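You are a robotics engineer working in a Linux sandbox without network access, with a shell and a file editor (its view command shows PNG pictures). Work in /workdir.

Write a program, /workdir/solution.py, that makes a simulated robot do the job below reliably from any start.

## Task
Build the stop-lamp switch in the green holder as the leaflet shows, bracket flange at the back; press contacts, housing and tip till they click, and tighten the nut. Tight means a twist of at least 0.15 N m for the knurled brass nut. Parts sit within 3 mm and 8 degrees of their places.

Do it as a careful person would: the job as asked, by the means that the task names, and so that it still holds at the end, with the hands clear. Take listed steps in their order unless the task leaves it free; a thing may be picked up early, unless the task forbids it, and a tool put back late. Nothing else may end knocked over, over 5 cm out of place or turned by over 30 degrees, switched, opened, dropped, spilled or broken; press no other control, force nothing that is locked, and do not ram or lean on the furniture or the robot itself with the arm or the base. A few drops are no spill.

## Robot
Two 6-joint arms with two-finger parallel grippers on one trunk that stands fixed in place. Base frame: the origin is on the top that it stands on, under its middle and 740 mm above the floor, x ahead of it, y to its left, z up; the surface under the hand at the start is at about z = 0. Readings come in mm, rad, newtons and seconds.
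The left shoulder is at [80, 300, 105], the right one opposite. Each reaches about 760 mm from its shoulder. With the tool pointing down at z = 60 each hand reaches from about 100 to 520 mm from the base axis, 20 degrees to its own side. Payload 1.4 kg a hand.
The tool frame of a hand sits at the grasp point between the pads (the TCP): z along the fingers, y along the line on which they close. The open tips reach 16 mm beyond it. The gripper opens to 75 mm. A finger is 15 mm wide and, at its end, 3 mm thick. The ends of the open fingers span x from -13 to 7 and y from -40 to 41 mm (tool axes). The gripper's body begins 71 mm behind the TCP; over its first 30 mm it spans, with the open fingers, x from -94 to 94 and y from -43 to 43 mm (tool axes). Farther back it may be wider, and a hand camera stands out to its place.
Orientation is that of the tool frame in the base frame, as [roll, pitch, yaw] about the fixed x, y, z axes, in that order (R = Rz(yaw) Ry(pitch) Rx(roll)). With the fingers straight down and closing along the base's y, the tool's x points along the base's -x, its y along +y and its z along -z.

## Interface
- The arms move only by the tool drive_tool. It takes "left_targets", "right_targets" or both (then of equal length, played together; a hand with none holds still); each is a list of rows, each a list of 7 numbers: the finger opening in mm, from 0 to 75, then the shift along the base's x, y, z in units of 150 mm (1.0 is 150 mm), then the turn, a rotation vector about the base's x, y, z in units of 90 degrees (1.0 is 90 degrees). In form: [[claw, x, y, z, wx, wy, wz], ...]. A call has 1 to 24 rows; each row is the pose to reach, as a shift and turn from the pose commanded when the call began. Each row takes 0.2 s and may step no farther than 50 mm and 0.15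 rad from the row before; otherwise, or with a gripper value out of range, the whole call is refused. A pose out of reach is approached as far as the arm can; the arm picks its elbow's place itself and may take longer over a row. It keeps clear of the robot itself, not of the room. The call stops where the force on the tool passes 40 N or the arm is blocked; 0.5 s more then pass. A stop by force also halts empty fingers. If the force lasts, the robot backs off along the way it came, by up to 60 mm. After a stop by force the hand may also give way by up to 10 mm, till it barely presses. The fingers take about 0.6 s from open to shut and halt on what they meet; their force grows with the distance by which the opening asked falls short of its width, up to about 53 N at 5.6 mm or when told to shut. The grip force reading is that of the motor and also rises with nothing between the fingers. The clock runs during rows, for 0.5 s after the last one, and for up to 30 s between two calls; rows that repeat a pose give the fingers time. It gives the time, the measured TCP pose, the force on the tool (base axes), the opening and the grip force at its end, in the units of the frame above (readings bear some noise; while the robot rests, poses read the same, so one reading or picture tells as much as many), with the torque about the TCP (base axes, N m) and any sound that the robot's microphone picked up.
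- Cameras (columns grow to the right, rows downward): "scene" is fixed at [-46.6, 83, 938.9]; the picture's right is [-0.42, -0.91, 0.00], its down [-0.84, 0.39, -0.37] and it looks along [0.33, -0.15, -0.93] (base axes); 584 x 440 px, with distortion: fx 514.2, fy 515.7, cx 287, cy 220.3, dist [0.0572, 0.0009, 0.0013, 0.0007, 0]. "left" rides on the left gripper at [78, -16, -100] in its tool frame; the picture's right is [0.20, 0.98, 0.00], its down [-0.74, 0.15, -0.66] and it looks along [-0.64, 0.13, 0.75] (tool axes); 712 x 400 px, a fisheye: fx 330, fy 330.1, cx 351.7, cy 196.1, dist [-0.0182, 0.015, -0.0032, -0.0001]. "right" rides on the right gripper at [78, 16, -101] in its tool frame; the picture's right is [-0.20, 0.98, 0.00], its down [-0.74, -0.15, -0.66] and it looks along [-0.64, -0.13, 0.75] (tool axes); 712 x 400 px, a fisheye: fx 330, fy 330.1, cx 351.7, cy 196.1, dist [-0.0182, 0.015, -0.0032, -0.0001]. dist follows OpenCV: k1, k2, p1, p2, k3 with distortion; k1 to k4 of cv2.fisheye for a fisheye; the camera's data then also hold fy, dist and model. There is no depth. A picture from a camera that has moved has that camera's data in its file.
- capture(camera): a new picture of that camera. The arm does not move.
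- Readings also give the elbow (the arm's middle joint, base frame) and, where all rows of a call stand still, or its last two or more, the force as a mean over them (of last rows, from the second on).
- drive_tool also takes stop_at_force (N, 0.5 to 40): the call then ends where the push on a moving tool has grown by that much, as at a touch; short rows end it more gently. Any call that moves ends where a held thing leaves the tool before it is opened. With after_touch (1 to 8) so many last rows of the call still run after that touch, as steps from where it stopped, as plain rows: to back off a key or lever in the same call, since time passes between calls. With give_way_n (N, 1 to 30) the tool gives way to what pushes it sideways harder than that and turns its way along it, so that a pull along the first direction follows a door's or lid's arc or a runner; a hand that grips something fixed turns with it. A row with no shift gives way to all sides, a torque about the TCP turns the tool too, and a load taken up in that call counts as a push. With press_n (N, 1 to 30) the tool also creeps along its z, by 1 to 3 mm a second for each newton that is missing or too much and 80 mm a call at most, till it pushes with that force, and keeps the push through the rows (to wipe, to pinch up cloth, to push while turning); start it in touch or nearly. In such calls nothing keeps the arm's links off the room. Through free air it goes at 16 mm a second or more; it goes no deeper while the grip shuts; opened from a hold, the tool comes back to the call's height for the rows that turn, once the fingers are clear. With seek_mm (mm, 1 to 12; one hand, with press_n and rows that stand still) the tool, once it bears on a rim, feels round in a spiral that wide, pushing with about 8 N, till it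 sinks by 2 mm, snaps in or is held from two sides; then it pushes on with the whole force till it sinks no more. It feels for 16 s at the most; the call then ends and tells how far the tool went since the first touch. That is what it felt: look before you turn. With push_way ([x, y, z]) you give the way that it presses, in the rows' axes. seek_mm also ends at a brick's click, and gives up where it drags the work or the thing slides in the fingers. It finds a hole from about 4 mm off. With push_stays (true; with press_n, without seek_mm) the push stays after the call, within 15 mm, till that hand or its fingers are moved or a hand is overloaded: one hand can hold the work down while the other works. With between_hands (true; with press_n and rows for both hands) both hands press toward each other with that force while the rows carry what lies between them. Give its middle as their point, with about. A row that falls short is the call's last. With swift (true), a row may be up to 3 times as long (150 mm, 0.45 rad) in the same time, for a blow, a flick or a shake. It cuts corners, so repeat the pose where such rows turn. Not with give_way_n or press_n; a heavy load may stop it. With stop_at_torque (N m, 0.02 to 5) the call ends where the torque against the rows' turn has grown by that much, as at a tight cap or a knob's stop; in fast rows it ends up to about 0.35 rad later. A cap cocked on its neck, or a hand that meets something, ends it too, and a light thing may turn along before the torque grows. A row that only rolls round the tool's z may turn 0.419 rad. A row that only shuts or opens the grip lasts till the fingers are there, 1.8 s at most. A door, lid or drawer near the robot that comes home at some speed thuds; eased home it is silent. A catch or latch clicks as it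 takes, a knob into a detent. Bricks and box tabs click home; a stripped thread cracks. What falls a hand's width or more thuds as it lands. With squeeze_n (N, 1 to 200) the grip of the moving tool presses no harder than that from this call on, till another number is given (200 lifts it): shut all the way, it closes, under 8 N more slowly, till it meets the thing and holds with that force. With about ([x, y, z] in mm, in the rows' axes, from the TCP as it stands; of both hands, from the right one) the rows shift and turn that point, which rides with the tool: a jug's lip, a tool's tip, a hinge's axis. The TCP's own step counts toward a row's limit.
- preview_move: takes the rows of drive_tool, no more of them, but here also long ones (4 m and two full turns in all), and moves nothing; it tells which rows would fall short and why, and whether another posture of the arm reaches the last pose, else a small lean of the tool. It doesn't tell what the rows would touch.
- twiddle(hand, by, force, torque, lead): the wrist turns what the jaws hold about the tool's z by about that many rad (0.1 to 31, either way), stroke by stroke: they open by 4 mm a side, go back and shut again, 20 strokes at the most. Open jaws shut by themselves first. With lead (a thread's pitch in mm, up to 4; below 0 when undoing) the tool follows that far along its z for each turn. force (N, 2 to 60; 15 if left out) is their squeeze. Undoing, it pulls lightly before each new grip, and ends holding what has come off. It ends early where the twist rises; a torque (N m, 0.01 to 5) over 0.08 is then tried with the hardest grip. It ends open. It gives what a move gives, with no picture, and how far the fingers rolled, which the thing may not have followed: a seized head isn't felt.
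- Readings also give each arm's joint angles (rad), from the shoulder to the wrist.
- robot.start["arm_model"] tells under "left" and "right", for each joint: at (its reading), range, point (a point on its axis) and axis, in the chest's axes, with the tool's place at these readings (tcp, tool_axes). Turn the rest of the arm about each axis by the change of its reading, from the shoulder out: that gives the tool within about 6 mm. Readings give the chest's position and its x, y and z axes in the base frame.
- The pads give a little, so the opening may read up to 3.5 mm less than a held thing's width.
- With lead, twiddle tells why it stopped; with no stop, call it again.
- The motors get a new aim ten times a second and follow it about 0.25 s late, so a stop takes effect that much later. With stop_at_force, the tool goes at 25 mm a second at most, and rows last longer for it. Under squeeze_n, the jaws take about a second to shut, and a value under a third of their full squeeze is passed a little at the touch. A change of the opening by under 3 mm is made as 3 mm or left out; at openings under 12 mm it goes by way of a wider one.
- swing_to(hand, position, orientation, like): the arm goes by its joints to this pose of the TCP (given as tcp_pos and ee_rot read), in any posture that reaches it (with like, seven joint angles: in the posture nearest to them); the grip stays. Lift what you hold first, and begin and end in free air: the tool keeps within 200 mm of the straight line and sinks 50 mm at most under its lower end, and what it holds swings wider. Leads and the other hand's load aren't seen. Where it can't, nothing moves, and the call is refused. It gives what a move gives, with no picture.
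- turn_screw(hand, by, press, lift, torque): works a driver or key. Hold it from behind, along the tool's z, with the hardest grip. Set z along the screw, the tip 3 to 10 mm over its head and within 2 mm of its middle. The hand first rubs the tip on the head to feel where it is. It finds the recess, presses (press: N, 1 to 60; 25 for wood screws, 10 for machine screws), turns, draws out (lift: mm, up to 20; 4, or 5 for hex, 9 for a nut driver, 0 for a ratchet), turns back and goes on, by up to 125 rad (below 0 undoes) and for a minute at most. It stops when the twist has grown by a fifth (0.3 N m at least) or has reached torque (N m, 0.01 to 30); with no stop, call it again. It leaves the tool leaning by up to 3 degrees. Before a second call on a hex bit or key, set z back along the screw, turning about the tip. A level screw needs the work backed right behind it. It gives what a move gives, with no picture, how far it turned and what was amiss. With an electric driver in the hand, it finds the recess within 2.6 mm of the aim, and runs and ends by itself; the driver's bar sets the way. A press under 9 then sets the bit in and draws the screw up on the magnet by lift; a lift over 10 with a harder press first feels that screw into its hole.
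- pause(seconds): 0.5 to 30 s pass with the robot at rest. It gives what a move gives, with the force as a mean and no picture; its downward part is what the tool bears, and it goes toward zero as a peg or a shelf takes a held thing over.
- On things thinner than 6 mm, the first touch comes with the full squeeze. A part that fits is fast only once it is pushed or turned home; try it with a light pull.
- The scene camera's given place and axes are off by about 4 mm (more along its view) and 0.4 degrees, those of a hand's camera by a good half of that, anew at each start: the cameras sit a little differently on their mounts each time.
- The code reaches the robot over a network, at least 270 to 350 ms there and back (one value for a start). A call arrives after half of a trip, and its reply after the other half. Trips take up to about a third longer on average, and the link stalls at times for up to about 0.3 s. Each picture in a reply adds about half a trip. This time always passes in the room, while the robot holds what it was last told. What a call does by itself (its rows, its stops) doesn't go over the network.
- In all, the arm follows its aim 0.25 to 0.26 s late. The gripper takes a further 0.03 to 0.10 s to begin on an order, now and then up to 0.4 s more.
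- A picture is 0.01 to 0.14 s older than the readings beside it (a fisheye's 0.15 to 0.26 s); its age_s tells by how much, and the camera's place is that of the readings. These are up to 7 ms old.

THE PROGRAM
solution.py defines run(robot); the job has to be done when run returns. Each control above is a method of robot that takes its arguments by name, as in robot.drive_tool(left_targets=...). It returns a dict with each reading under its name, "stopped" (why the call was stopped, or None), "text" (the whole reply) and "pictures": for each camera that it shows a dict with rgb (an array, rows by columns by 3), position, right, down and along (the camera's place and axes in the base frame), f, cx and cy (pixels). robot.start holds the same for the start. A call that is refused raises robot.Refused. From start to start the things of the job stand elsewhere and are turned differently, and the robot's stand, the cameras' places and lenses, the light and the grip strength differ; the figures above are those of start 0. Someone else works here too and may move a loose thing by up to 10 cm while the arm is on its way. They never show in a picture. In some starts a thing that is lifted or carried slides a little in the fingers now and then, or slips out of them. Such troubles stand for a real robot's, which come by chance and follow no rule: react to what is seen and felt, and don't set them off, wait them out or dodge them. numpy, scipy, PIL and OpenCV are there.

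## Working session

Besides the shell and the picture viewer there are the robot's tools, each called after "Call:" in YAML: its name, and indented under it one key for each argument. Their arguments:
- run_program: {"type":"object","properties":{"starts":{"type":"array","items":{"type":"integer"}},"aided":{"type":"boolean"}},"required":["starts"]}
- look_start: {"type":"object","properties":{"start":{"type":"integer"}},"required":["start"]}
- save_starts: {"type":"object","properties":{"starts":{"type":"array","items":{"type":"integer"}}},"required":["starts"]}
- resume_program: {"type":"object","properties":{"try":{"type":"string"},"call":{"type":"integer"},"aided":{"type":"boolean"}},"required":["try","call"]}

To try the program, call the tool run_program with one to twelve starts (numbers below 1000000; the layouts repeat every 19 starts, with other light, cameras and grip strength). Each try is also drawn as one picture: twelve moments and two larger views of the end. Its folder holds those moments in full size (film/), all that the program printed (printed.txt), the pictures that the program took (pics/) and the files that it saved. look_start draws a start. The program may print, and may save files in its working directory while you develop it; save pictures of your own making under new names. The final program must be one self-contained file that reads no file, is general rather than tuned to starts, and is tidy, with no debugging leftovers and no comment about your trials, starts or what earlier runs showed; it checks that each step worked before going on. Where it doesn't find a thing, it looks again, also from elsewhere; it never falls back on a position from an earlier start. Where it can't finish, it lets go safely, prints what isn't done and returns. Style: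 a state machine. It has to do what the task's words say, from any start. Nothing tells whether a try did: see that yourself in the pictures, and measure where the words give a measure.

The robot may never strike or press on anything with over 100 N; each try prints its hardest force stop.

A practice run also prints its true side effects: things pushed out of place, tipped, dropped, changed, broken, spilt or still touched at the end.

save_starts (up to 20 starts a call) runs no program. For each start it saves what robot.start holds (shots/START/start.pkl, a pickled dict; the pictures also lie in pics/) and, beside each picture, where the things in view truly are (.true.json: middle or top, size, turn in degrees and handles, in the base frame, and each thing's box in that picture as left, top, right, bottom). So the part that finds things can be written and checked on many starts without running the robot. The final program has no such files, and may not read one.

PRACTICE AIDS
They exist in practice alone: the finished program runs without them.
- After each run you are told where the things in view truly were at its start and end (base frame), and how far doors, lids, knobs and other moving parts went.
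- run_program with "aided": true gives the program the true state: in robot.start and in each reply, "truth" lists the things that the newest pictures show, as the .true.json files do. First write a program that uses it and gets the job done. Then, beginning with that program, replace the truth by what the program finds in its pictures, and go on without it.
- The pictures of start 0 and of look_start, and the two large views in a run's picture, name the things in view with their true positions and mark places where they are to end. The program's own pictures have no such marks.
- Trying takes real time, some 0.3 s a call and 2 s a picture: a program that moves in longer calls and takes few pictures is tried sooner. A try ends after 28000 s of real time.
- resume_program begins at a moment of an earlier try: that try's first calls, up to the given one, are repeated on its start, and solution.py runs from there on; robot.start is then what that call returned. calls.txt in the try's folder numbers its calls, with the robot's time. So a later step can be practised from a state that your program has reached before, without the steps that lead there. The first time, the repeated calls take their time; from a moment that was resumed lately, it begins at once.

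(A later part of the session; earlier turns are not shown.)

Call:
run_program:
  starts: [77,59,60,99,62,64,65,67,89]

```text
start 77: the program ran to its end; ended at 1922 s after 1142 calls; force stops 0; side effects: none; picture: runs/036_start77/film.png
truly, at the start (base frame, mm): white terminal base middle [363.0, -43.0, 14.0], turned 69.0 degrees; steel spring middle [358.0, 44.0, 7.0], turned 178.0 degrees; yellow slider middle [410.0, 160.0, 8.0], turned -40.0 degrees; black plunger middle [309.0, -36.0, 28.0], turned -43.0 degrees; pedal bracket middle [106.0, -115.0, 2.0], turned 40.0 degrees; steel washer middle [270.0, -228.0, 6.0], turned -99.0 degrees; brass contact middle [263.0, 97.0, 20.0], turned -90.0 degrees; blue switch housing middle [247.0, -88.0, 26.0], turned -145.0 degrees; knurled brass nut middle [326.0, -176.0, 5.0], turned 153.0 degrees; red rubber tip middle [317.0, -325.0, 6.0], turned 109.0 degrees; fifth switch plunger middle [405.0, 286.0, 31.0], slid to 0.0 (shut 0.0, open 8.0); white door switch middle [402.0, 287.0, 8.0], turned -20.0 degrees; sixth switch plunger middle [406.0, 225.0, 31.0], slid to 0.0 (shut 0.0, open 8.0); third switch plunger middle [325.0, 286.0, 31.0], slid to 0.0 (shut 0.0, open 8.0); white door switch middle [402.0, 224.0, 8.0], turned 7.0 degrees; white door switch middle [322.0, 287.0, 8.0], turned -20.0 degrees
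truly, at the end (base frame, mm): white terminal base middle [318.0, -80.0, 25.0], turned 89.0 degrees; black plunger middle [319.0, -80.0, 69.0], turned -101.0 degrees; pedal bracket middle [320.0, -80.0, 51.0], turned -95.0 degrees; steel washer middle [319.0, -80.0, 63.0], turned -71.0 degrees; blue switch housing middle [318.0, -80.0, 51.0], turned -91.0 degrees; knurled brass nut middle [318.0, -80.0, 69.0], turned 21.0 degrees; red rubber tip middle [319.0, -80.0, 88.0], turned 80.0 degrees; first switch plunger middle [246.0, 289.0, 31.0], slid to 0.0 (shut 0.0, open 8.0); white door switch middle [242.0, 289.0, 8.0], turned 13.0 degrees; third switch plunger middle [325.0, 286.0, 31.0], slid to 0.0 (shut 0.0, open 8.0); white door switch middle [322.0, 287.0, 8.0], turned -20.0 degrees; second switch plunger middle [246.0, 224.0, 31.0], slid to 0.0 (shut 0.0, open 8.0); white door switch middle [242.0, 224.0, 8.0], turned 1.0 degrees; fourth switch plunger middle [326.0, 224.0, 31.0], slid to 0.0 (shut 0.0, open 8.0); white door switch middle [322.0, 224.0, 8.0], turned -4.0 degrees; fifth switch plunger middle [405.0, 286.0, 31.0], slid to 0.0 (shut 0.0, open 8.0)
truly, parts that move: fifth switch plunger slides from 0 (shut) to 8 (open) mm: 0 at the start, 0 to 0 on the way, 0 at the end; sixth switch plunger slides from 0 (shut) to 8 (open) mm: 0 at the start, 0 to 0 on the way, 0 at the end; third switch plunger slides from 0 (shut) to 8 (open) mm: 0 at the start, 0 to 0 on the way, 0 at the end; first switch plunger slides from 0 (shut) to 8 (open) mm: 0 at the start, 0 to 0 on the way, 0 at the end; second switch plunger slides from 0 (shut) to 8 (open) mm: 0 at the start, 0 to 0 on the way, 0 at the end; fourth switch plunger slides from 0 (shut) to 8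 (open) mm: 0 at the start, 0 to 0 on the way, 0 at the end
spring: it jams at the entry
spring: it jams at the entry
spring: it jams at the entry
spring: it jams at the entry
bracket: stopped in row 12 (right hand): the held thing left the tool; the commanded pose is now the measured one
nut: tightened with 0.22 N m
The switch is built.

start 59: the program ran to its end; ended at 1537 s after 910 calls; force stops 0; side effects: none; picture: runs/036_start59/film.png
truly, at the start (base frame, mm): white terminal base middle [392.0, -111.0, 14.0], turned 80.0 degrees; steel spring middle [425.0, 156.0, 7.0], turned 83.0 degrees; yellow slider middle [355.0, -7.0, 8.0], turned -172.0 degrees; black plunger middle [351.0, 110.0, 20.0], turned -56.0 degrees; pedal bracket middle [211.0, -85.0, 2.0], turned 139.0 degrees; steel washer middle [267.0, -226.0, 6.0], turned -91.0 degrees; brass contact middle [263.0, 97.0, 20.0], turned -90.0 degrees; blue switch housing middle [260.0, -80.0, 26.0], turned 94.0 degrees; knurled brass nut middle [333.0, -313.0, 5.0], turned 168.0 degrees; red rubber tip middle [154.0, -129.0, 6.0], turned -37.0 degrees; fifth switch plunger middle [405.0, 286.0, 31.0], slid to 0.0 (shut 0.0, open 8.0); white door switch middle [402.0, 287.0, 8.0], turned -20.0 degrees; sixth switch plunger middle [406.0, 225.0, 31.0], slid to 0.0 (shut 0.0, open 8.0); third switch plunger middle [325.0, 286.0, 31.0], slid to 0.0 (shut 0.0, open 8.0); white door switch middle [402.0, 224.0, 8.0], turned 7.0 degrees; white door switch middle [322.0, 287.0, 8.0], turned -20.0 degrees
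truly, at the end (base frame, mm): white terminal base middle [318.0, -80.0, 25.0], turned 89.0 degrees; black plunger middle [318.0, -80.0, 69.0], turned 72.0 degrees; pedal bracket middle [320.0, -80.0, 51.0], turned -96.0 degrees; steel washer middle [318.0, -80.0, 63.0], turned -55.0 degrees; blue switch housing middle [318.0, -80.0, 51.0], turned 88.0 degrees; knurled brass nut middle [318.0, -80.0, 69.0], turned 99.0 degrees; red rubber tip middle [318.0, -80.0, 88.0], turned 159.0 degrees; first switch plunger middle [246.0, 289.0, 31.0], slid to 0.0 (shut 0.0, open 8.0); white door switch middle [242.0, 289.0, 8.0], turned 13.0 degrees; third switch plunger middle [325.0, 286.0, 31.0], slid to 0.0 (shut 0.0, open 8.0); white door switch middle [322.0, 287.0, 8.0], turned -20.0 degrees; white door switch middle [242.0, 224.0, 8.0], turned 1.0 degrees; fourth switch plunger middle [326.0, 224.0, 31.0], slid to 0.0 (shut 0.0, open 8.0); white door switch middle [322.0, 224.0, 8.0], turned -4.0 degrees; white door switch middle [402.0, 287.0, 8.0], turned -20.0 degrees; sixth switch plunger middle [406.0, 225.0, 31.0], slid to 0.0 (shut 0.0, open 8.0)
truly, parts that move: fifth switch plunger slides from 0 (shut) to 8 (open) mm: 0 at the start, 0 to 0 on the way, 0 at the end; sixth switch plunger slides from 0 (shut) to 8 (open) mm: 0 at the start, 0 to 0 on the way, 0 at the end; third switch plunger slides from 0 (shut) to 8 (open) mm: 0 at the start, 0 to 0 on the way, 0 at the end; first switch plunger slides from 0 (shut) to 8 (open) mm: 0 at the start, 0 to 0 on the way, 0 at the end; second switch plunger slides from 0 (shut) to 8 (open) mm: 0 at the start, 0 to 0 on the way, 0 at the end; fourth switch plunger slides from 0 (shut) to 8 (open) mm: 0 at the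 start, 0 to 0 on the way, 0 at the end
washer: it jams at the entry
nut: tightened with 0.21 N m
The switch is built.

start 60: the program ran to its end; ended at 1460 s after 860 calls; force stops 0; side effects: none; picture: runs/036_start60/film.png
truly, at the start (base frame, mm): white terminal base middle [186.0, -186.0, 14.0], turned -16.0 degrees; steel spring middle [255.0, -49.0, 7.0], turned -43.0 degrees; yellow slider middle [213.0, 143.0, 8.0], turned 58.0 degrees; black plunger middle [409.0, -145.0, 20.0], turned -74.0 degrees; pedal bracket middle [321.0, 13.0, 2.0], turned -171.0 degrees; steel washer middle [261.0, -227.0, 6.0], turned -88.0 degrees; brass contact middle [263.0, 97.0, 20.0], turned -90.0 degrees; brass contact middle [263.0, 59.0, 20.0], turned -90.0 degrees; blue switch housing middle [390.0, 104.0, 26.0], turned -85.0 degrees; knurled brass nut middle [314.0, -338.0, 5.0], turned 99.0 degrees; red rubber tip middle [334.0, 101.0, 6.0], turned 12.0 degrees; fifth switch plunger middle [405.0, 286.0, 31.0], slid to 0.0 (shut 0.0, open 8.0); white door switch middle [402.0, 287.0, 8.0], turned -20.0 degrees; sixth switch plunger middle [406.0, 225.0, 31.0], slid to 0.0 (shut 0.0, open 8.0); third switch plunger middle [325.0, 286.0, 31.0], slid to 0.0 (shut 0.0, open 8.0); white door switch middle [402.0, 224.0, 8.0], turned 7.0 degrees
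truly, at the end (base frame, mm): white terminal base middle [318.0, -80.0, 25.0], turned 88.0 degrees; black plunger middle [318.0, -80.0, 69.0], turned -111.0 degrees; pedal bracket middle [320.0, -80.0, 51.0], turned -96.0 degrees; steel washer middle [318.0, -80.0, 63.0], turned -21.0 degrees; blue switch housing middle [318.0, -80.0, 51.0], turned -92.0 degrees; knurled brass nut middle [318.0, -80.0, 69.0], turned 91.0 degrees; red rubber tip middle [318.0, -80.0, 88.0], turned 141.0 degrees; first switch plunger middle [246.0, 289.0, 31.0], slid to 0.0 (shut 0.0, open 8.0); white door switch middle [242.0, 289.0, 8.0], turned 13.0 degrees; third switch plunger middle [325.0, 286.0, 31.0], slid to 0.0 (shut 0.0, open 8.0); white door switch middle [322.0, 287.0, 8.0], turned -20.0 degrees; second switch plunger middle [246.0, 224.0, 31.0], slid to 0.0 (shut 0.0, open 8.0); white door switch middle [242.0, 224.0, 8.0], turned 1.0 degrees; fourth switch plunger middle [326.0, 224.0, 31.0], slid to 0.0 (shut 0.0, open 8.0); white door switch middle [322.0, 224.0, 8.0], turned -4.0 degrees; fifth switch plunger middle [405.0, 286.0, 31.0], slid to 0.0 (shut 0.0, open 8.0)
truly, parts that move: fifth switch plunger slides from 0 (shut) to 8 (open) mm: 0 at the start, 0 to 0 on the way, 0 at the end; sixth switch plunger slides from 0 (shut) to 8 (open) mm: 0 at the start, 0 to 0 on the way, 0 at the end; third switch plunger slides from 0 (shut) to 8 (open) mm: 0 at the start, 0 to 0 on the way, 0 at the end; first switch plunger slides from 0 (shut) to 8 (open) mm: 0 at the start, 0 to 0 on the way, 0 at the end; second switch plunger slides from 0 (shut) to 8 (open) mm: 0 at the start, 0 to 0 on the way, 0 at the end; fourth switch plunger slides from 0 (shut) to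 8 (open) mm: 0 at the start, 0 to 0 on the way, 0 at the end
housing: the fingers can't get down beside it
nut: stopped in row 5 (right hand): the held thing left the tool; the commanded pose is now the measured one
nut: tightened with 0.20 N m
The switch is built.

start 99: the program ran to its end; ended at 1400 s after 844 calls; force stops 0; side effects: none; picture: runs/036_start99/film.png
truly, at the start (base frame, mm): white terminal base middle [259.0, -76.0, 14.0], turned -100.0 degrees; steel spring middle [449.0, 103.0, 7.0], turned -69.0 degrees; yellow slider middle [339.0, 132.0, 8.0], turned -16.0 degrees; black plunger middle [318.0, -292.0, 20.0], turned -94.0 degrees; pedal bracket middle [157.0, -112.0, 2.0], turned -68.0 degrees; steel washer middle [263.0, -247.0, 18.0], turned -90.0 degrees; blue switch housing middle [274.0, -378.0, 26.0], turned -118.0 degrees; knurled brass nut middle [350.0, -153.0, 5.0], turned -120.0 degrees; red rubber tip middle [375.0, 8.0, 6.0], turned -87.0 degrees; fifth switch plunger middle [405.0, 286.0, 31.0], slid to 0.0 (shut 0.0, open 8.0); white door switch middle [402.0, 287.0, 8.0], turned -20.0 degrees; sixth switch plunger middle [406.0, 225.0, 31.0], slid to 0.0 (shut 0.0, open 8.0); third switch plunger middle [325.0, 286.0, 31.0], slid to 0.0 (shut 0.0, open 8.0); white door switch middle [402.0, 224.0, 8.0], turned 7.0 degrees; white door switch middle [322.0, 287.0, 8.0], turned -20.0 degrees; fourth switch plunger middle [326.0, 224.0, 31.0], slid to 0.0 (shut 0.0, open 8.0)
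truly, at the end (base frame, mm): white terminal base middle [318.0, -80.0, 25.0], turned -90.0 degrees; black plunger middle [318.0, -80.0, 69.0], turned -167.0 degrees; pedal bracket middle [320.0, -80.0, 51.0], turned -94.0 degrees; steel washer middle [318.0, -80.0, 63.0], turned -133.0 degrees; blue switch housing middle [318.0, -80.0, 51.0], turned 90.0 degrees; knurled brass nut middle [318.0, -80.0, 69.0], turned 151.0 degrees; red rubber tip middle [318.0, -80.0, 88.0], turned 69.0 degrees; white door switch middle [242.0, 289.0, 8.0], turned 13.0 degrees; white door switch middle [322.0, 287.0, 8.0], turned -20.0 degrees; white door switch middle [242.0, 224.0, 8.0], turned 1.0 degrees; white door switch middle [322.0, 224.0, 8.0], turned -4.0 degrees; white door switch middle [402.0, 287.0, 8.0], turned -20.0 degrees; white door switch middle [402.0, 224.0, 8.0], turned 7.0 degrees; leaflet middle [520.0, -167.0, 133.0], turned -94.0 degrees; leaflet middle [557.0, 430.0, 133.0], turned -90.0 degrees
truly, parts that move: fifth switch plunger slides from 0 (shut) to 8 (open) mm: 0 at the start, 0 to 0 on the way, 0 at the end; sixth switch plunger slides from 0 (shut) to 8 (open) mm: 0 at the start, 0 to 0 on the way, 0 at the end; third switch plunger slides from 0 (shut) to 8 (open) mm: 0 at the start, 0 to 0 on the way, 0 at the end; fourth switch plunger slides from 0 (shut) to 8 (open) mm: 0 at the start, 0 to 0 on the way, 0 at the end; first switch plunger slides from 0 (shut) to 8 (open) mm: 0 at the start, 0 to 0 on the way, 0 at the end; second switch plunger slides from 0 (shut) to 8 (open) mm: 0 at the start, 0 to 0 on the way, 0 at the end
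left contact: it isn't where it was
nut: tightened with 0.22 N m
The switch is built.

start 62: the program ran to its end; ended at 1534 s after 870 calls; force stops 0; side effects: none; picture: runs/036_start62/film.png
truly, at the start (base frame, mm): white terminal base middle [337.0, -140.0, 14.0], turned 148.0 degrees; steel spring middle [325.0, 17.0, 7.0], turned -159.0 degrees; yellow slider middle [308.0, -311.0, 8.0], turned 25.0 degrees; black plunger middle [331.0, -229.0, 20.0], turned -83.0 degrees; pedal bracket middle [240.0, -131.0, 2.0], turned -159.0 degrees; steel washer middle [261.0, -213.0, 6.0], turned -82.0 degrees; blue switch housing middle [192.0, 2.0, 26.0], turned 12.0 degrees; knurled brass nut middle [378.0, -209.0, 5.0], turned -85.0 degrees; red rubber tip middle [385.0, -381.0, 6.0], turned -154.0 degrees; fifth switch plunger middle [405.0, 286.0, 31.0], slid to 0.0 (shut 0.0, open 8.0); white door switch middle [402.0, 287.0, 8.0], turned -20.0 degrees; sixth switch plunger middle [406.0, 225.0, 31.0], slid to 0.0 (shut 0.0, open 8.0); third switch plunger middle [325.0, 286.0, 31.0], slid to 0.0 (shut 0.0, open 8.0); white door switch middle [402.0, 224.0, 8.0], turned 7.0 degrees; white door switch middle [322.0, 287.0, 8.0], turned -20.0 degrees; fourth switch plunger middle [326.0, 224.0, 31.0], slid to 0.0 (shut 0.0, open 8.0)
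truly, at the end (base frame, mm): white terminal base middle [318.0, -80.0, 25.0], turned -90.0 degrees; black plunger middle [318.0, -80.0, 69.0], turned 134.0 degrees; pedal bracket middle [320.0, -80.0, 51.0], turned -93.0 degrees; steel washer middle [318.0, -80.0, 63.0], turned -73.0 degrees; blue switch housing middle [318.0, -80.0, 51.0], turned -90.0 degrees; knurled brass nut middle [318.0, -80.0, 69.0], turned 131.0 degrees; red rubber tip middle [319.0, -79.0, 88.0], turned 115.0 degrees; white door switch middle [242.0, 289.0, 8.0], turned 13.0 degrees; white door switch middle [322.0, 287.0, 8.0], turned -20.0 degrees; white door switch middle [242.0, 224.0, 8.0], turned 1.0 degrees; white door switch middle [322.0, 224.0, 8.0], turned -4.0 degrees; white door switch middle [402.0, 287.0, 8.0], turned -20.0 degrees; white door switch middle [402.0, 224.0, 8.0], turned 7.0 degrees; leaflet middle [557.0, 430.0, 133.0], turned -90.0 degrees; leaflet middle [560.0, -69.0, 133.0], turned -106.0 degrees
truly, parts that move: fifth switch plunger slides from 0 (shut) to 8 (open) mm: 0 at the start, 0 to 0 on the way, 0 at the end; sixth switch plunger slides from 0 (shut) to 8 (open) mm: 0 at the start, 0 to 0 on the way, 0 at the end; third switch plunger slides from 0 (shut) to 8 (open) mm: 0 at the start, 0 to 0 on the way, 0 at the end; fourth switch plunger slides from 0 (shut) to 8 (open) mm: 0 at the start, 0 to 0 on the way, 0 at the end; first switch plunger slides from 0 (shut) to 8 (open) mm: 0 at the start, 0 to 0 on the way, 0 at the end; second switch plunger slides from 0 (shut) to 8 (open) mm: 0 at the start, 0 to 0 on the way, 0 at the end
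spring: it isn't where it was
nut: tightened with 0.20 N m
The switch is built.

start 64: the program ran to its end; ended at 1558 s after 881 calls; force stops 0; side effects: none; picture: runs/036_start64/film.png
truly, at the start (base frame, mm): white terminal base middle [137.0, 34.0, 14.0], turned 5.0 degrees; steel spring middle [370.0, -63.0, 7.0], turned -131.0 degrees; yellow slider middle [363.0, 79.0, 8.0], turned 59.0 degrees; black plunger middle [247.0, 180.0, 20.0], turned -62.0 degrees; pedal bracket middle [165.0, -180.0, 2.0], turned 136.0 degrees; steel washer middle [264.0, -210.0, 6.0], turned -87.0 degrees; blue switch housing middle [246.0, -88.0, 26.0], turned 48.0 degrees; knurled brass nut middle [332.0, -282.0, 5.0], turned -93.0 degrees; red rubber tip middle [340.0, 12.0, 6.0], turned 91.0 degrees; fifth switch plunger middle [405.0, 286.0, 31.0], slid to 0.0 (shut 0.0, open 8.0); white door switch middle [402.0, 287.0, 8.0], turned -20.0 degrees; sixth switch plunger middle [406.0, 225.0, 31.0], slid to 0.0 (shut 0.0, open 8.0); third switch plunger middle [325.0, 286.0, 31.0], slid to 0.0 (shut 0.0, open 8.0); white door switch middle [402.0, 224.0, 8.0], turned 7.0 degrees; white door switch middle [322.0, 287.0, 8.0], turned -20.0 degrees; fourth switch plunger middle [326.0, 224.0, 31.0], slid to 0.0 (shut 0.0, open 8.0)
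truly, at the end (base frame, mm): white terminal base middle [318.0, -80.0, 25.0], turned -91.0 degrees; black plunger middle [318.0, -80.0, 69.0], turned -108.0 degrees; pedal bracket middle [320.0, -80.0, 51.0], turned -95.0 degrees; steel washer middle [318.0, -80.0, 63.0], turned -73.0 degrees; blue switch housing middle [318.0, -80.0, 51.0], turned 89.0 degrees; knurled brass nut middle [318.0, -80.0, 69.0], turned 131.0 degrees; red rubber tip middle [318.0, -80.0, 88.0], turned 29.0 degrees; first switch plunger middle [246.0, 289.0, 31.0], slid to 0.0 (shut 0.0, open 8.0); white door switch middle [242.0, 289.0, 8.0], turned 13.0 degrees; third switch plunger middle [325.0, 286.0, 31.0], slid to 0.0 (shut 0.0, open 8.0); white door switch middle [322.0, 287.0, 8.0], turned -20.0 degrees; second switch plunger middle [246.0, 224.0, 31.0], slid to 0.0 (shut 0.0, open 8.0); white door switch middle [242.0, 224.0, 8.0], turned 1.0 degrees; fourth switch plunger middle [326.0, 224.0, 31.0], slid to 0.0 (shut 0.0, open 8.0); white door switch middle [322.0, 224.0, 8.0], turned -4.0 degrees; fifth switch plunger middle [405.0, 286.0, 31.0], slid to 0.0 (shut 0.0, open 8.0)
truly, parts that move: fifth switch plunger slides from 0 (shut) to 8 (open) mm: 0 at the start, 0 to 0 on the way, 0 at the end; sixth switch plunger slides from 0 (shut) to 8 (open) mm: 0 at the start, 0 to 0 on the way, 0 at the end; third switch plunger slides from 0 (shut) to 8 (open) mm: 0 at the start, 0 to 0 on the way, 0 at the end; fourth switch plunger slides from 0 (shut) to 8 (open) mm: 0 at the start, 0 to 0 on the way, 0 at the end; first switch plunger slides from 0 (shut) to 8 (open) mm: 0 at the start, 0 to 0 on the way, 0 at the end; second switch plunger slides from 0 (shut) to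 8 (open) mm: 0 at the start, 0 to 0 on the way, 0 at the end
nut: stopped in row 22 (right hand): the held thing left the tool; the commanded pose is now the measured one
nut: tightened with 0.20 N m
The switch is built.

start 65: the program ran to its end; ended at 1278 s after 756 calls; force stops 0; side effects: none; picture: runs/036_start65/film.png
truly, at the start (base frame, mm): white terminal base middle [381.0, -145.0, 14.0], turned 73.0 degrees; yellow slider middle [238.0, -59.0, 8.0], turned 90.0 degrees; black plunger middle [277.0, -165.0, 25.0], turned 65.0 degrees; pedal bracket middle [128.0, -170.0, 2.0], turned -97.0 degrees; steel washer middle [263.0, -246.0, 18.0], turned -91.0 degrees; brass contact middle [263.0, 97.0, 20.0], turned -90.0 degrees; blue switch housing middle [313.0, -315.0, 26.0], turned 113.0 degrees; knurled brass nut middle [164.0, -72.0, 5.0], turned -149.0 degrees; red rubber tip middle [330.0, -257.0, 6.0], turned 143.0 degrees; fifth switch plunger middle [405.0, 286.0, 31.0], slid to 0.0 (shut 0.0, open 8.0); white door switch middle [402.0, 287.0, 8.0], turned -20.0 degrees; sixth switch plunger middle [406.0, 225.0, 31.0], slid to 0.0 (shut 0.0, open 8.0); third switch plunger middle [325.0, 286.0, 31.0], slid to 0.0 (shut 0.0, open 8.0); white door switch middle [402.0, 224.0, 8.0], turned 7.0 degrees; white door switch middle [322.0, 287.0, 8.0], turned -20.0 degrees; fourth switch plunger middle [326.0, 224.0, 31.0], slid to 0.0 (shut 0.0, open 8.0)
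truly, at the end (base frame, mm): white terminal base middle [318.0, -80.0, 25.0], turned 90.0 degrees; black plunger middle [318.0, -80.0, 69.0], turned 72.0 degrees; pedal bracket middle [320.0, -80.0, 51.0], turned -94.0 degrees; steel washer middle [318.0, -80.0, 63.0], turned -125.0 degrees; blue switch housing middle [318.0, -80.0, 51.0], turned 90.0 degrees; knurled brass nut middle [318.0, -80.0, 69.0], turned 47.0 degrees; red rubber tip middle [318.0, -79.0, 88.0], turned 83.0 degrees; first switch plunger middle [246.0, 289.0, 31.0], slid to 0.0 (shut 0.0, open 8.0); white door switch middle [242.0, 289.0, 8.0], turned 13.0 degrees; third switch plunger middle [325.0, 286.0, 31.0], slid to 0.0 (shut 0.0, open 8.0); white door switch middle [322.0, 287.0, 8.0], turned -20.0 degrees; second switch plunger middle [246.0, 224.0, 31.0], slid to 0.0 (shut 0.0, open 8.0); white door switch middle [242.0, 224.0, 8.0], turned 1.0 degrees; white door switch middle [322.0, 224.0, 8.0], turned -4.0 degrees; fifth switch plunger middle [405.0, 286.0, 31.0], slid to 0.0 (shut 0.0, open 8.0); white door switch middle [402.0, 287.0, 8.0], turned -20.0 degrees
truly, parts that move: fifth switch plunger slides from 0 (shut) to 8 (open) mm: 0 at the start, 0 to 0 on the way, 0 at the end; sixth switch plunger slides from 0 (shut) to 8 (open) mm: 0 at the start, 0 to 0 on the way, 0 at the end; third switch plunger slides from 0 (shut) to 8 (open) mm: 0 at the start, 0 to 0 on the way, 0 at the end; fourth switch plunger slides from 0 (shut) to 8 (open) mm: 0 at the start, 0 to 0 on the way, 0 at the end; first switch plunger slides from 0 (shut) to 8 (open) mm: 0 at the start, 0 to 0 on the way, 0 at the end; second switch plunger slides from 0 (shut) to 8 (open) mm: 0 at the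 start, 0 to 0 on the way, 0 at the end
nut: tightened with 0.20 N m
The switch is built.

start 67: the program ran to its end; ended at 1382 s after 845 calls; force stops 0; side effects: none; picture: runs/036_start67/film.png
truly, at the start (base frame, mm): white terminal base middle [137.0, -133.0, 14.0], turned -171.0 degrees; yellow slider middle [149.0, 71.0, 8.0], turned 91.0 degrees; black plunger middle [405.0, -180.0, 20.0], turned -51.0 degrees; pedal bracket middle [319.0, -175.0, 2.0], turned -159.0 degrees; steel washer middle [263.0, -247.0, 18.0], turned -90.0 degrees; blue switch housing middle [170.0, -219.0, 26.0], turned 40.0 degrees; knurled brass nut middle [228.0, -126.0, 5.0], turned 160.0 degrees; red rubber tip middle [334.0, -249.0, 6.0], turned -4.0 degrees; fifth switch plunger middle [405.0, 286.0, 31.0], slid to 0.0 (shut 0.0, open 8.0); white door switch middle [402.0, 287.0, 8.0], turned -20.0 degrees; sixth switch plunger middle [406.0, 225.0, 31.0], slid to 0.0 (shut 0.0, open 8.0); third switch plunger middle [325.0, 286.0, 31.0], slid to 0.0 (shut 0.0, open 8.0); white door switch middle [402.0, 224.0, 8.0], turned 7.0 degrees; white door switch middle [322.0, 287.0, 8.0], turned -20.0 degrees; fourth switch plunger middle [326.0, 224.0, 31.0], slid to 0.0 (shut 0.0, open 8.0); white door switch middle [322.0, 224.0, 8.0], turned -4.0 degrees
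truly, at the end (base frame, mm): white terminal base middle [318.0, -80.0, 25.0], turned 89.0 degrees; black plunger middle [319.0, -80.0, 69.0], turned -169.0 degrees; pedal bracket middle [320.0, -80.0, 51.0], turned -95.0 degrees; steel washer middle [319.0, -80.0, 63.0], turned -88.0 degrees; blue switch housing middle [318.0, -80.0, 51.0], turned 89.0 degrees; knurled brass nut middle [318.0, -80.0, 69.0], turned -28.0 degrees; red rubber tip middle [319.0, -80.0, 88.0], turned -95.0 degrees; white door switch middle [242.0, 289.0, 8.0], turned 13.0 degrees; third switch plunger middle [325.0, 286.0, 31.0], slid to 0.0 (shut 0.0, open 8.0); white door switch middle [322.0, 287.0, 8.0], turned -20.0 degrees; second switch plunger middle [246.0, 224.0, 31.0], slid to 0.0 (shut 0.0, open 8.0); white door switch middle [242.0, 224.0, 8.0], turned 1.0 degrees; fourth switch plunger middle [326.0, 224.0, 31.0], slid to 0.0 (shut 0.0, open 8.0); white door switch middle [322.0, 224.0, 8.0], turned -4.0 degrees; fifth switch plunger middle [405.0, 286.0, 31.0], slid to 0.0 (shut 0.0, open 8.0); white door switch middle [402.0, 287.0, 8.0], turned -20.0 degrees
truly, parts that move: fifth switch plunger slides from 0 (shut) to 8 (open) mm: 0 at the start, 0 to 0 on the way, 0 at the end; sixth switch plunger slides from 0 (shut) to 8 (open) mm: 0 at the start, 0 to 0 on the way, 0 at the end; third switch plunger slides from 0 (shut) to 8 (open) mm: 0 at the start, 0 to 0 on the way, 0 at the end; fourth switch plunger slides from 0 (shut) to 8 (open) mm: 0 at the start, 0 to 0 on the way, 0 at the end; first switch plunger slides from 0 (shut) to 8 (open) mm: 0 at the start, 0 to 0 on the way, 0 at the end; second switch plunger slides from 0 (shut) to 8 (open) mm: 0 at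 the start, 0 to 0 on the way, 0 at the end
nut: tightened with 0.20 N m
The switch is built.

start 89: the program ran to its end; ended at 1567 s after 867 calls; force stops 0; side effects: none; picture: runs/036_start89/film.png
truly, at the start (base frame, mm): white terminal base middle [370.0, 87.0, 14.0], turned 98.0 degrees; yellow slider middle [289.0, 144.0, 8.0], turned -20.0 degrees; black plunger middle [300.0, -49.0, 28.0], turned -161.0 degrees; pedal bracket middle [276.0, -321.0, 2.0], turned -143.0 degrees; steel washer middle [266.0, -222.0, 6.0], turned -97.0 degrees; blue switch housing middle [243.0, -92.0, 26.0], turned 59.0 degrees; knurled brass nut middle [155.0, -100.0, 5.0], turned -92.0 degrees; red rubber tip middle [194.0, 48.0, 6.0], turned -149.0 degrees; fifth switch plunger middle [405.0, 286.0, 31.0], slid to 0.0 (shut 0.0, open 8.0); white door switch middle [402.0, 287.0, 8.0], turned -20.0 degrees; sixth switch plunger middle [406.0, 225.0, 31.0], slid to 0.0 (shut 0.0, open 8.0); third switch plunger middle [325.0, 286.0, 31.0], slid to 0.0 (shut 0.0, open 8.0); white door switch middle [402.0, 224.0, 8.0], turned 7.0 degrees; white door switch middle [322.0, 287.0, 8.0], turned -20.0 degrees; fourth switch plunger middle [326.0, 224.0, 31.0], slid to 0.0 (shut 0.0, open 8.0); white door switch middle [322.0, 224.0, 8.0], turned -4.0 degrees
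truly, at the end (base frame, mm): white terminal base middle [318.0, -80.0, 25.0], turned 90.0 degrees; black plunger middle [318.0, -80.0, 69.0], turned 76.0 degrees; pedal bracket middle [320.0, -80.0, 51.0], turned -95.0 degrees; steel washer middle [318.0, -80.0, 63.0], turned -112.0 degrees; blue switch housing middle [318.0, -80.0, 51.0], turned 90.0 degrees; knurled brass nut middle [318.0, -80.0, 69.0], turned 48.0 degrees; red rubber tip middle [318.0, -80.0, 88.0], turned 30.0 degrees; first switch plunger middle [246.0, 289.0, 31.0], slid to 0.0 (shut 0.0, open 8.0); white door switch middle [242.0, 289.0, 8.0], turned 13.0 degrees; third switch plunger middle [325.0, 286.0, 31.0], slid to 0.0 (shut 0.0, open 8.0); white door switch middle [322.0, 287.0, 8.0], turned -20.0 degrees; second switch plunger middle [246.0, 224.0, 31.0], slid to 0.0 (shut 0.0, open 8.0); white door switch middle [242.0, 224.0, 8.0], turned 1.0 degrees; fourth switch plunger middle [326.0, 224.0, 31.0], slid to 0.0 (shut 0.0, open 8.0); white door switch middle [322.0, 224.0, 8.0], turned -4.0 degrees; fifth switch plunger middle [405.0, 286.0, 31.0], slid to 0.0 (shut 0.0, open 8.0)
truly, parts that move: fifth switch plunger slides from 0 (shut) to 8 (open) mm: 0 at the start, 0 to 0 on the way, 0 at the end; sixth switch plunger slides from 0 (shut) to 8 (open) mm: 0 at the start, 0 to 0 on the way, 0 at the end; third switch plunger slides from 0 (shut) to 8 (open) mm: 0 at the start, 0 to 0 on the way, 0 at the end; fourth switch plunger slides from 0 (shut) to 8 (open) mm: 0 at the start, 0 to 0 on the way, 0 at the end; first switch plunger slides from 0 (shut) to 8 (open) mm: 0 at the start, 0 to 0 on the way, 0 at the end; second switch plunger slides from 0 (shut) to 8 (open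) mm: 0 at the start, 0 to 0 on the way, 0 at the end
base: it isn't where it was
slider: the fingers can't get down beside it
bracket: stopped in row 10 (right hand): the held thing left the tool; the commanded pose is now the measured one
nut: tightened with 0.22 N m
The switch is built.
```

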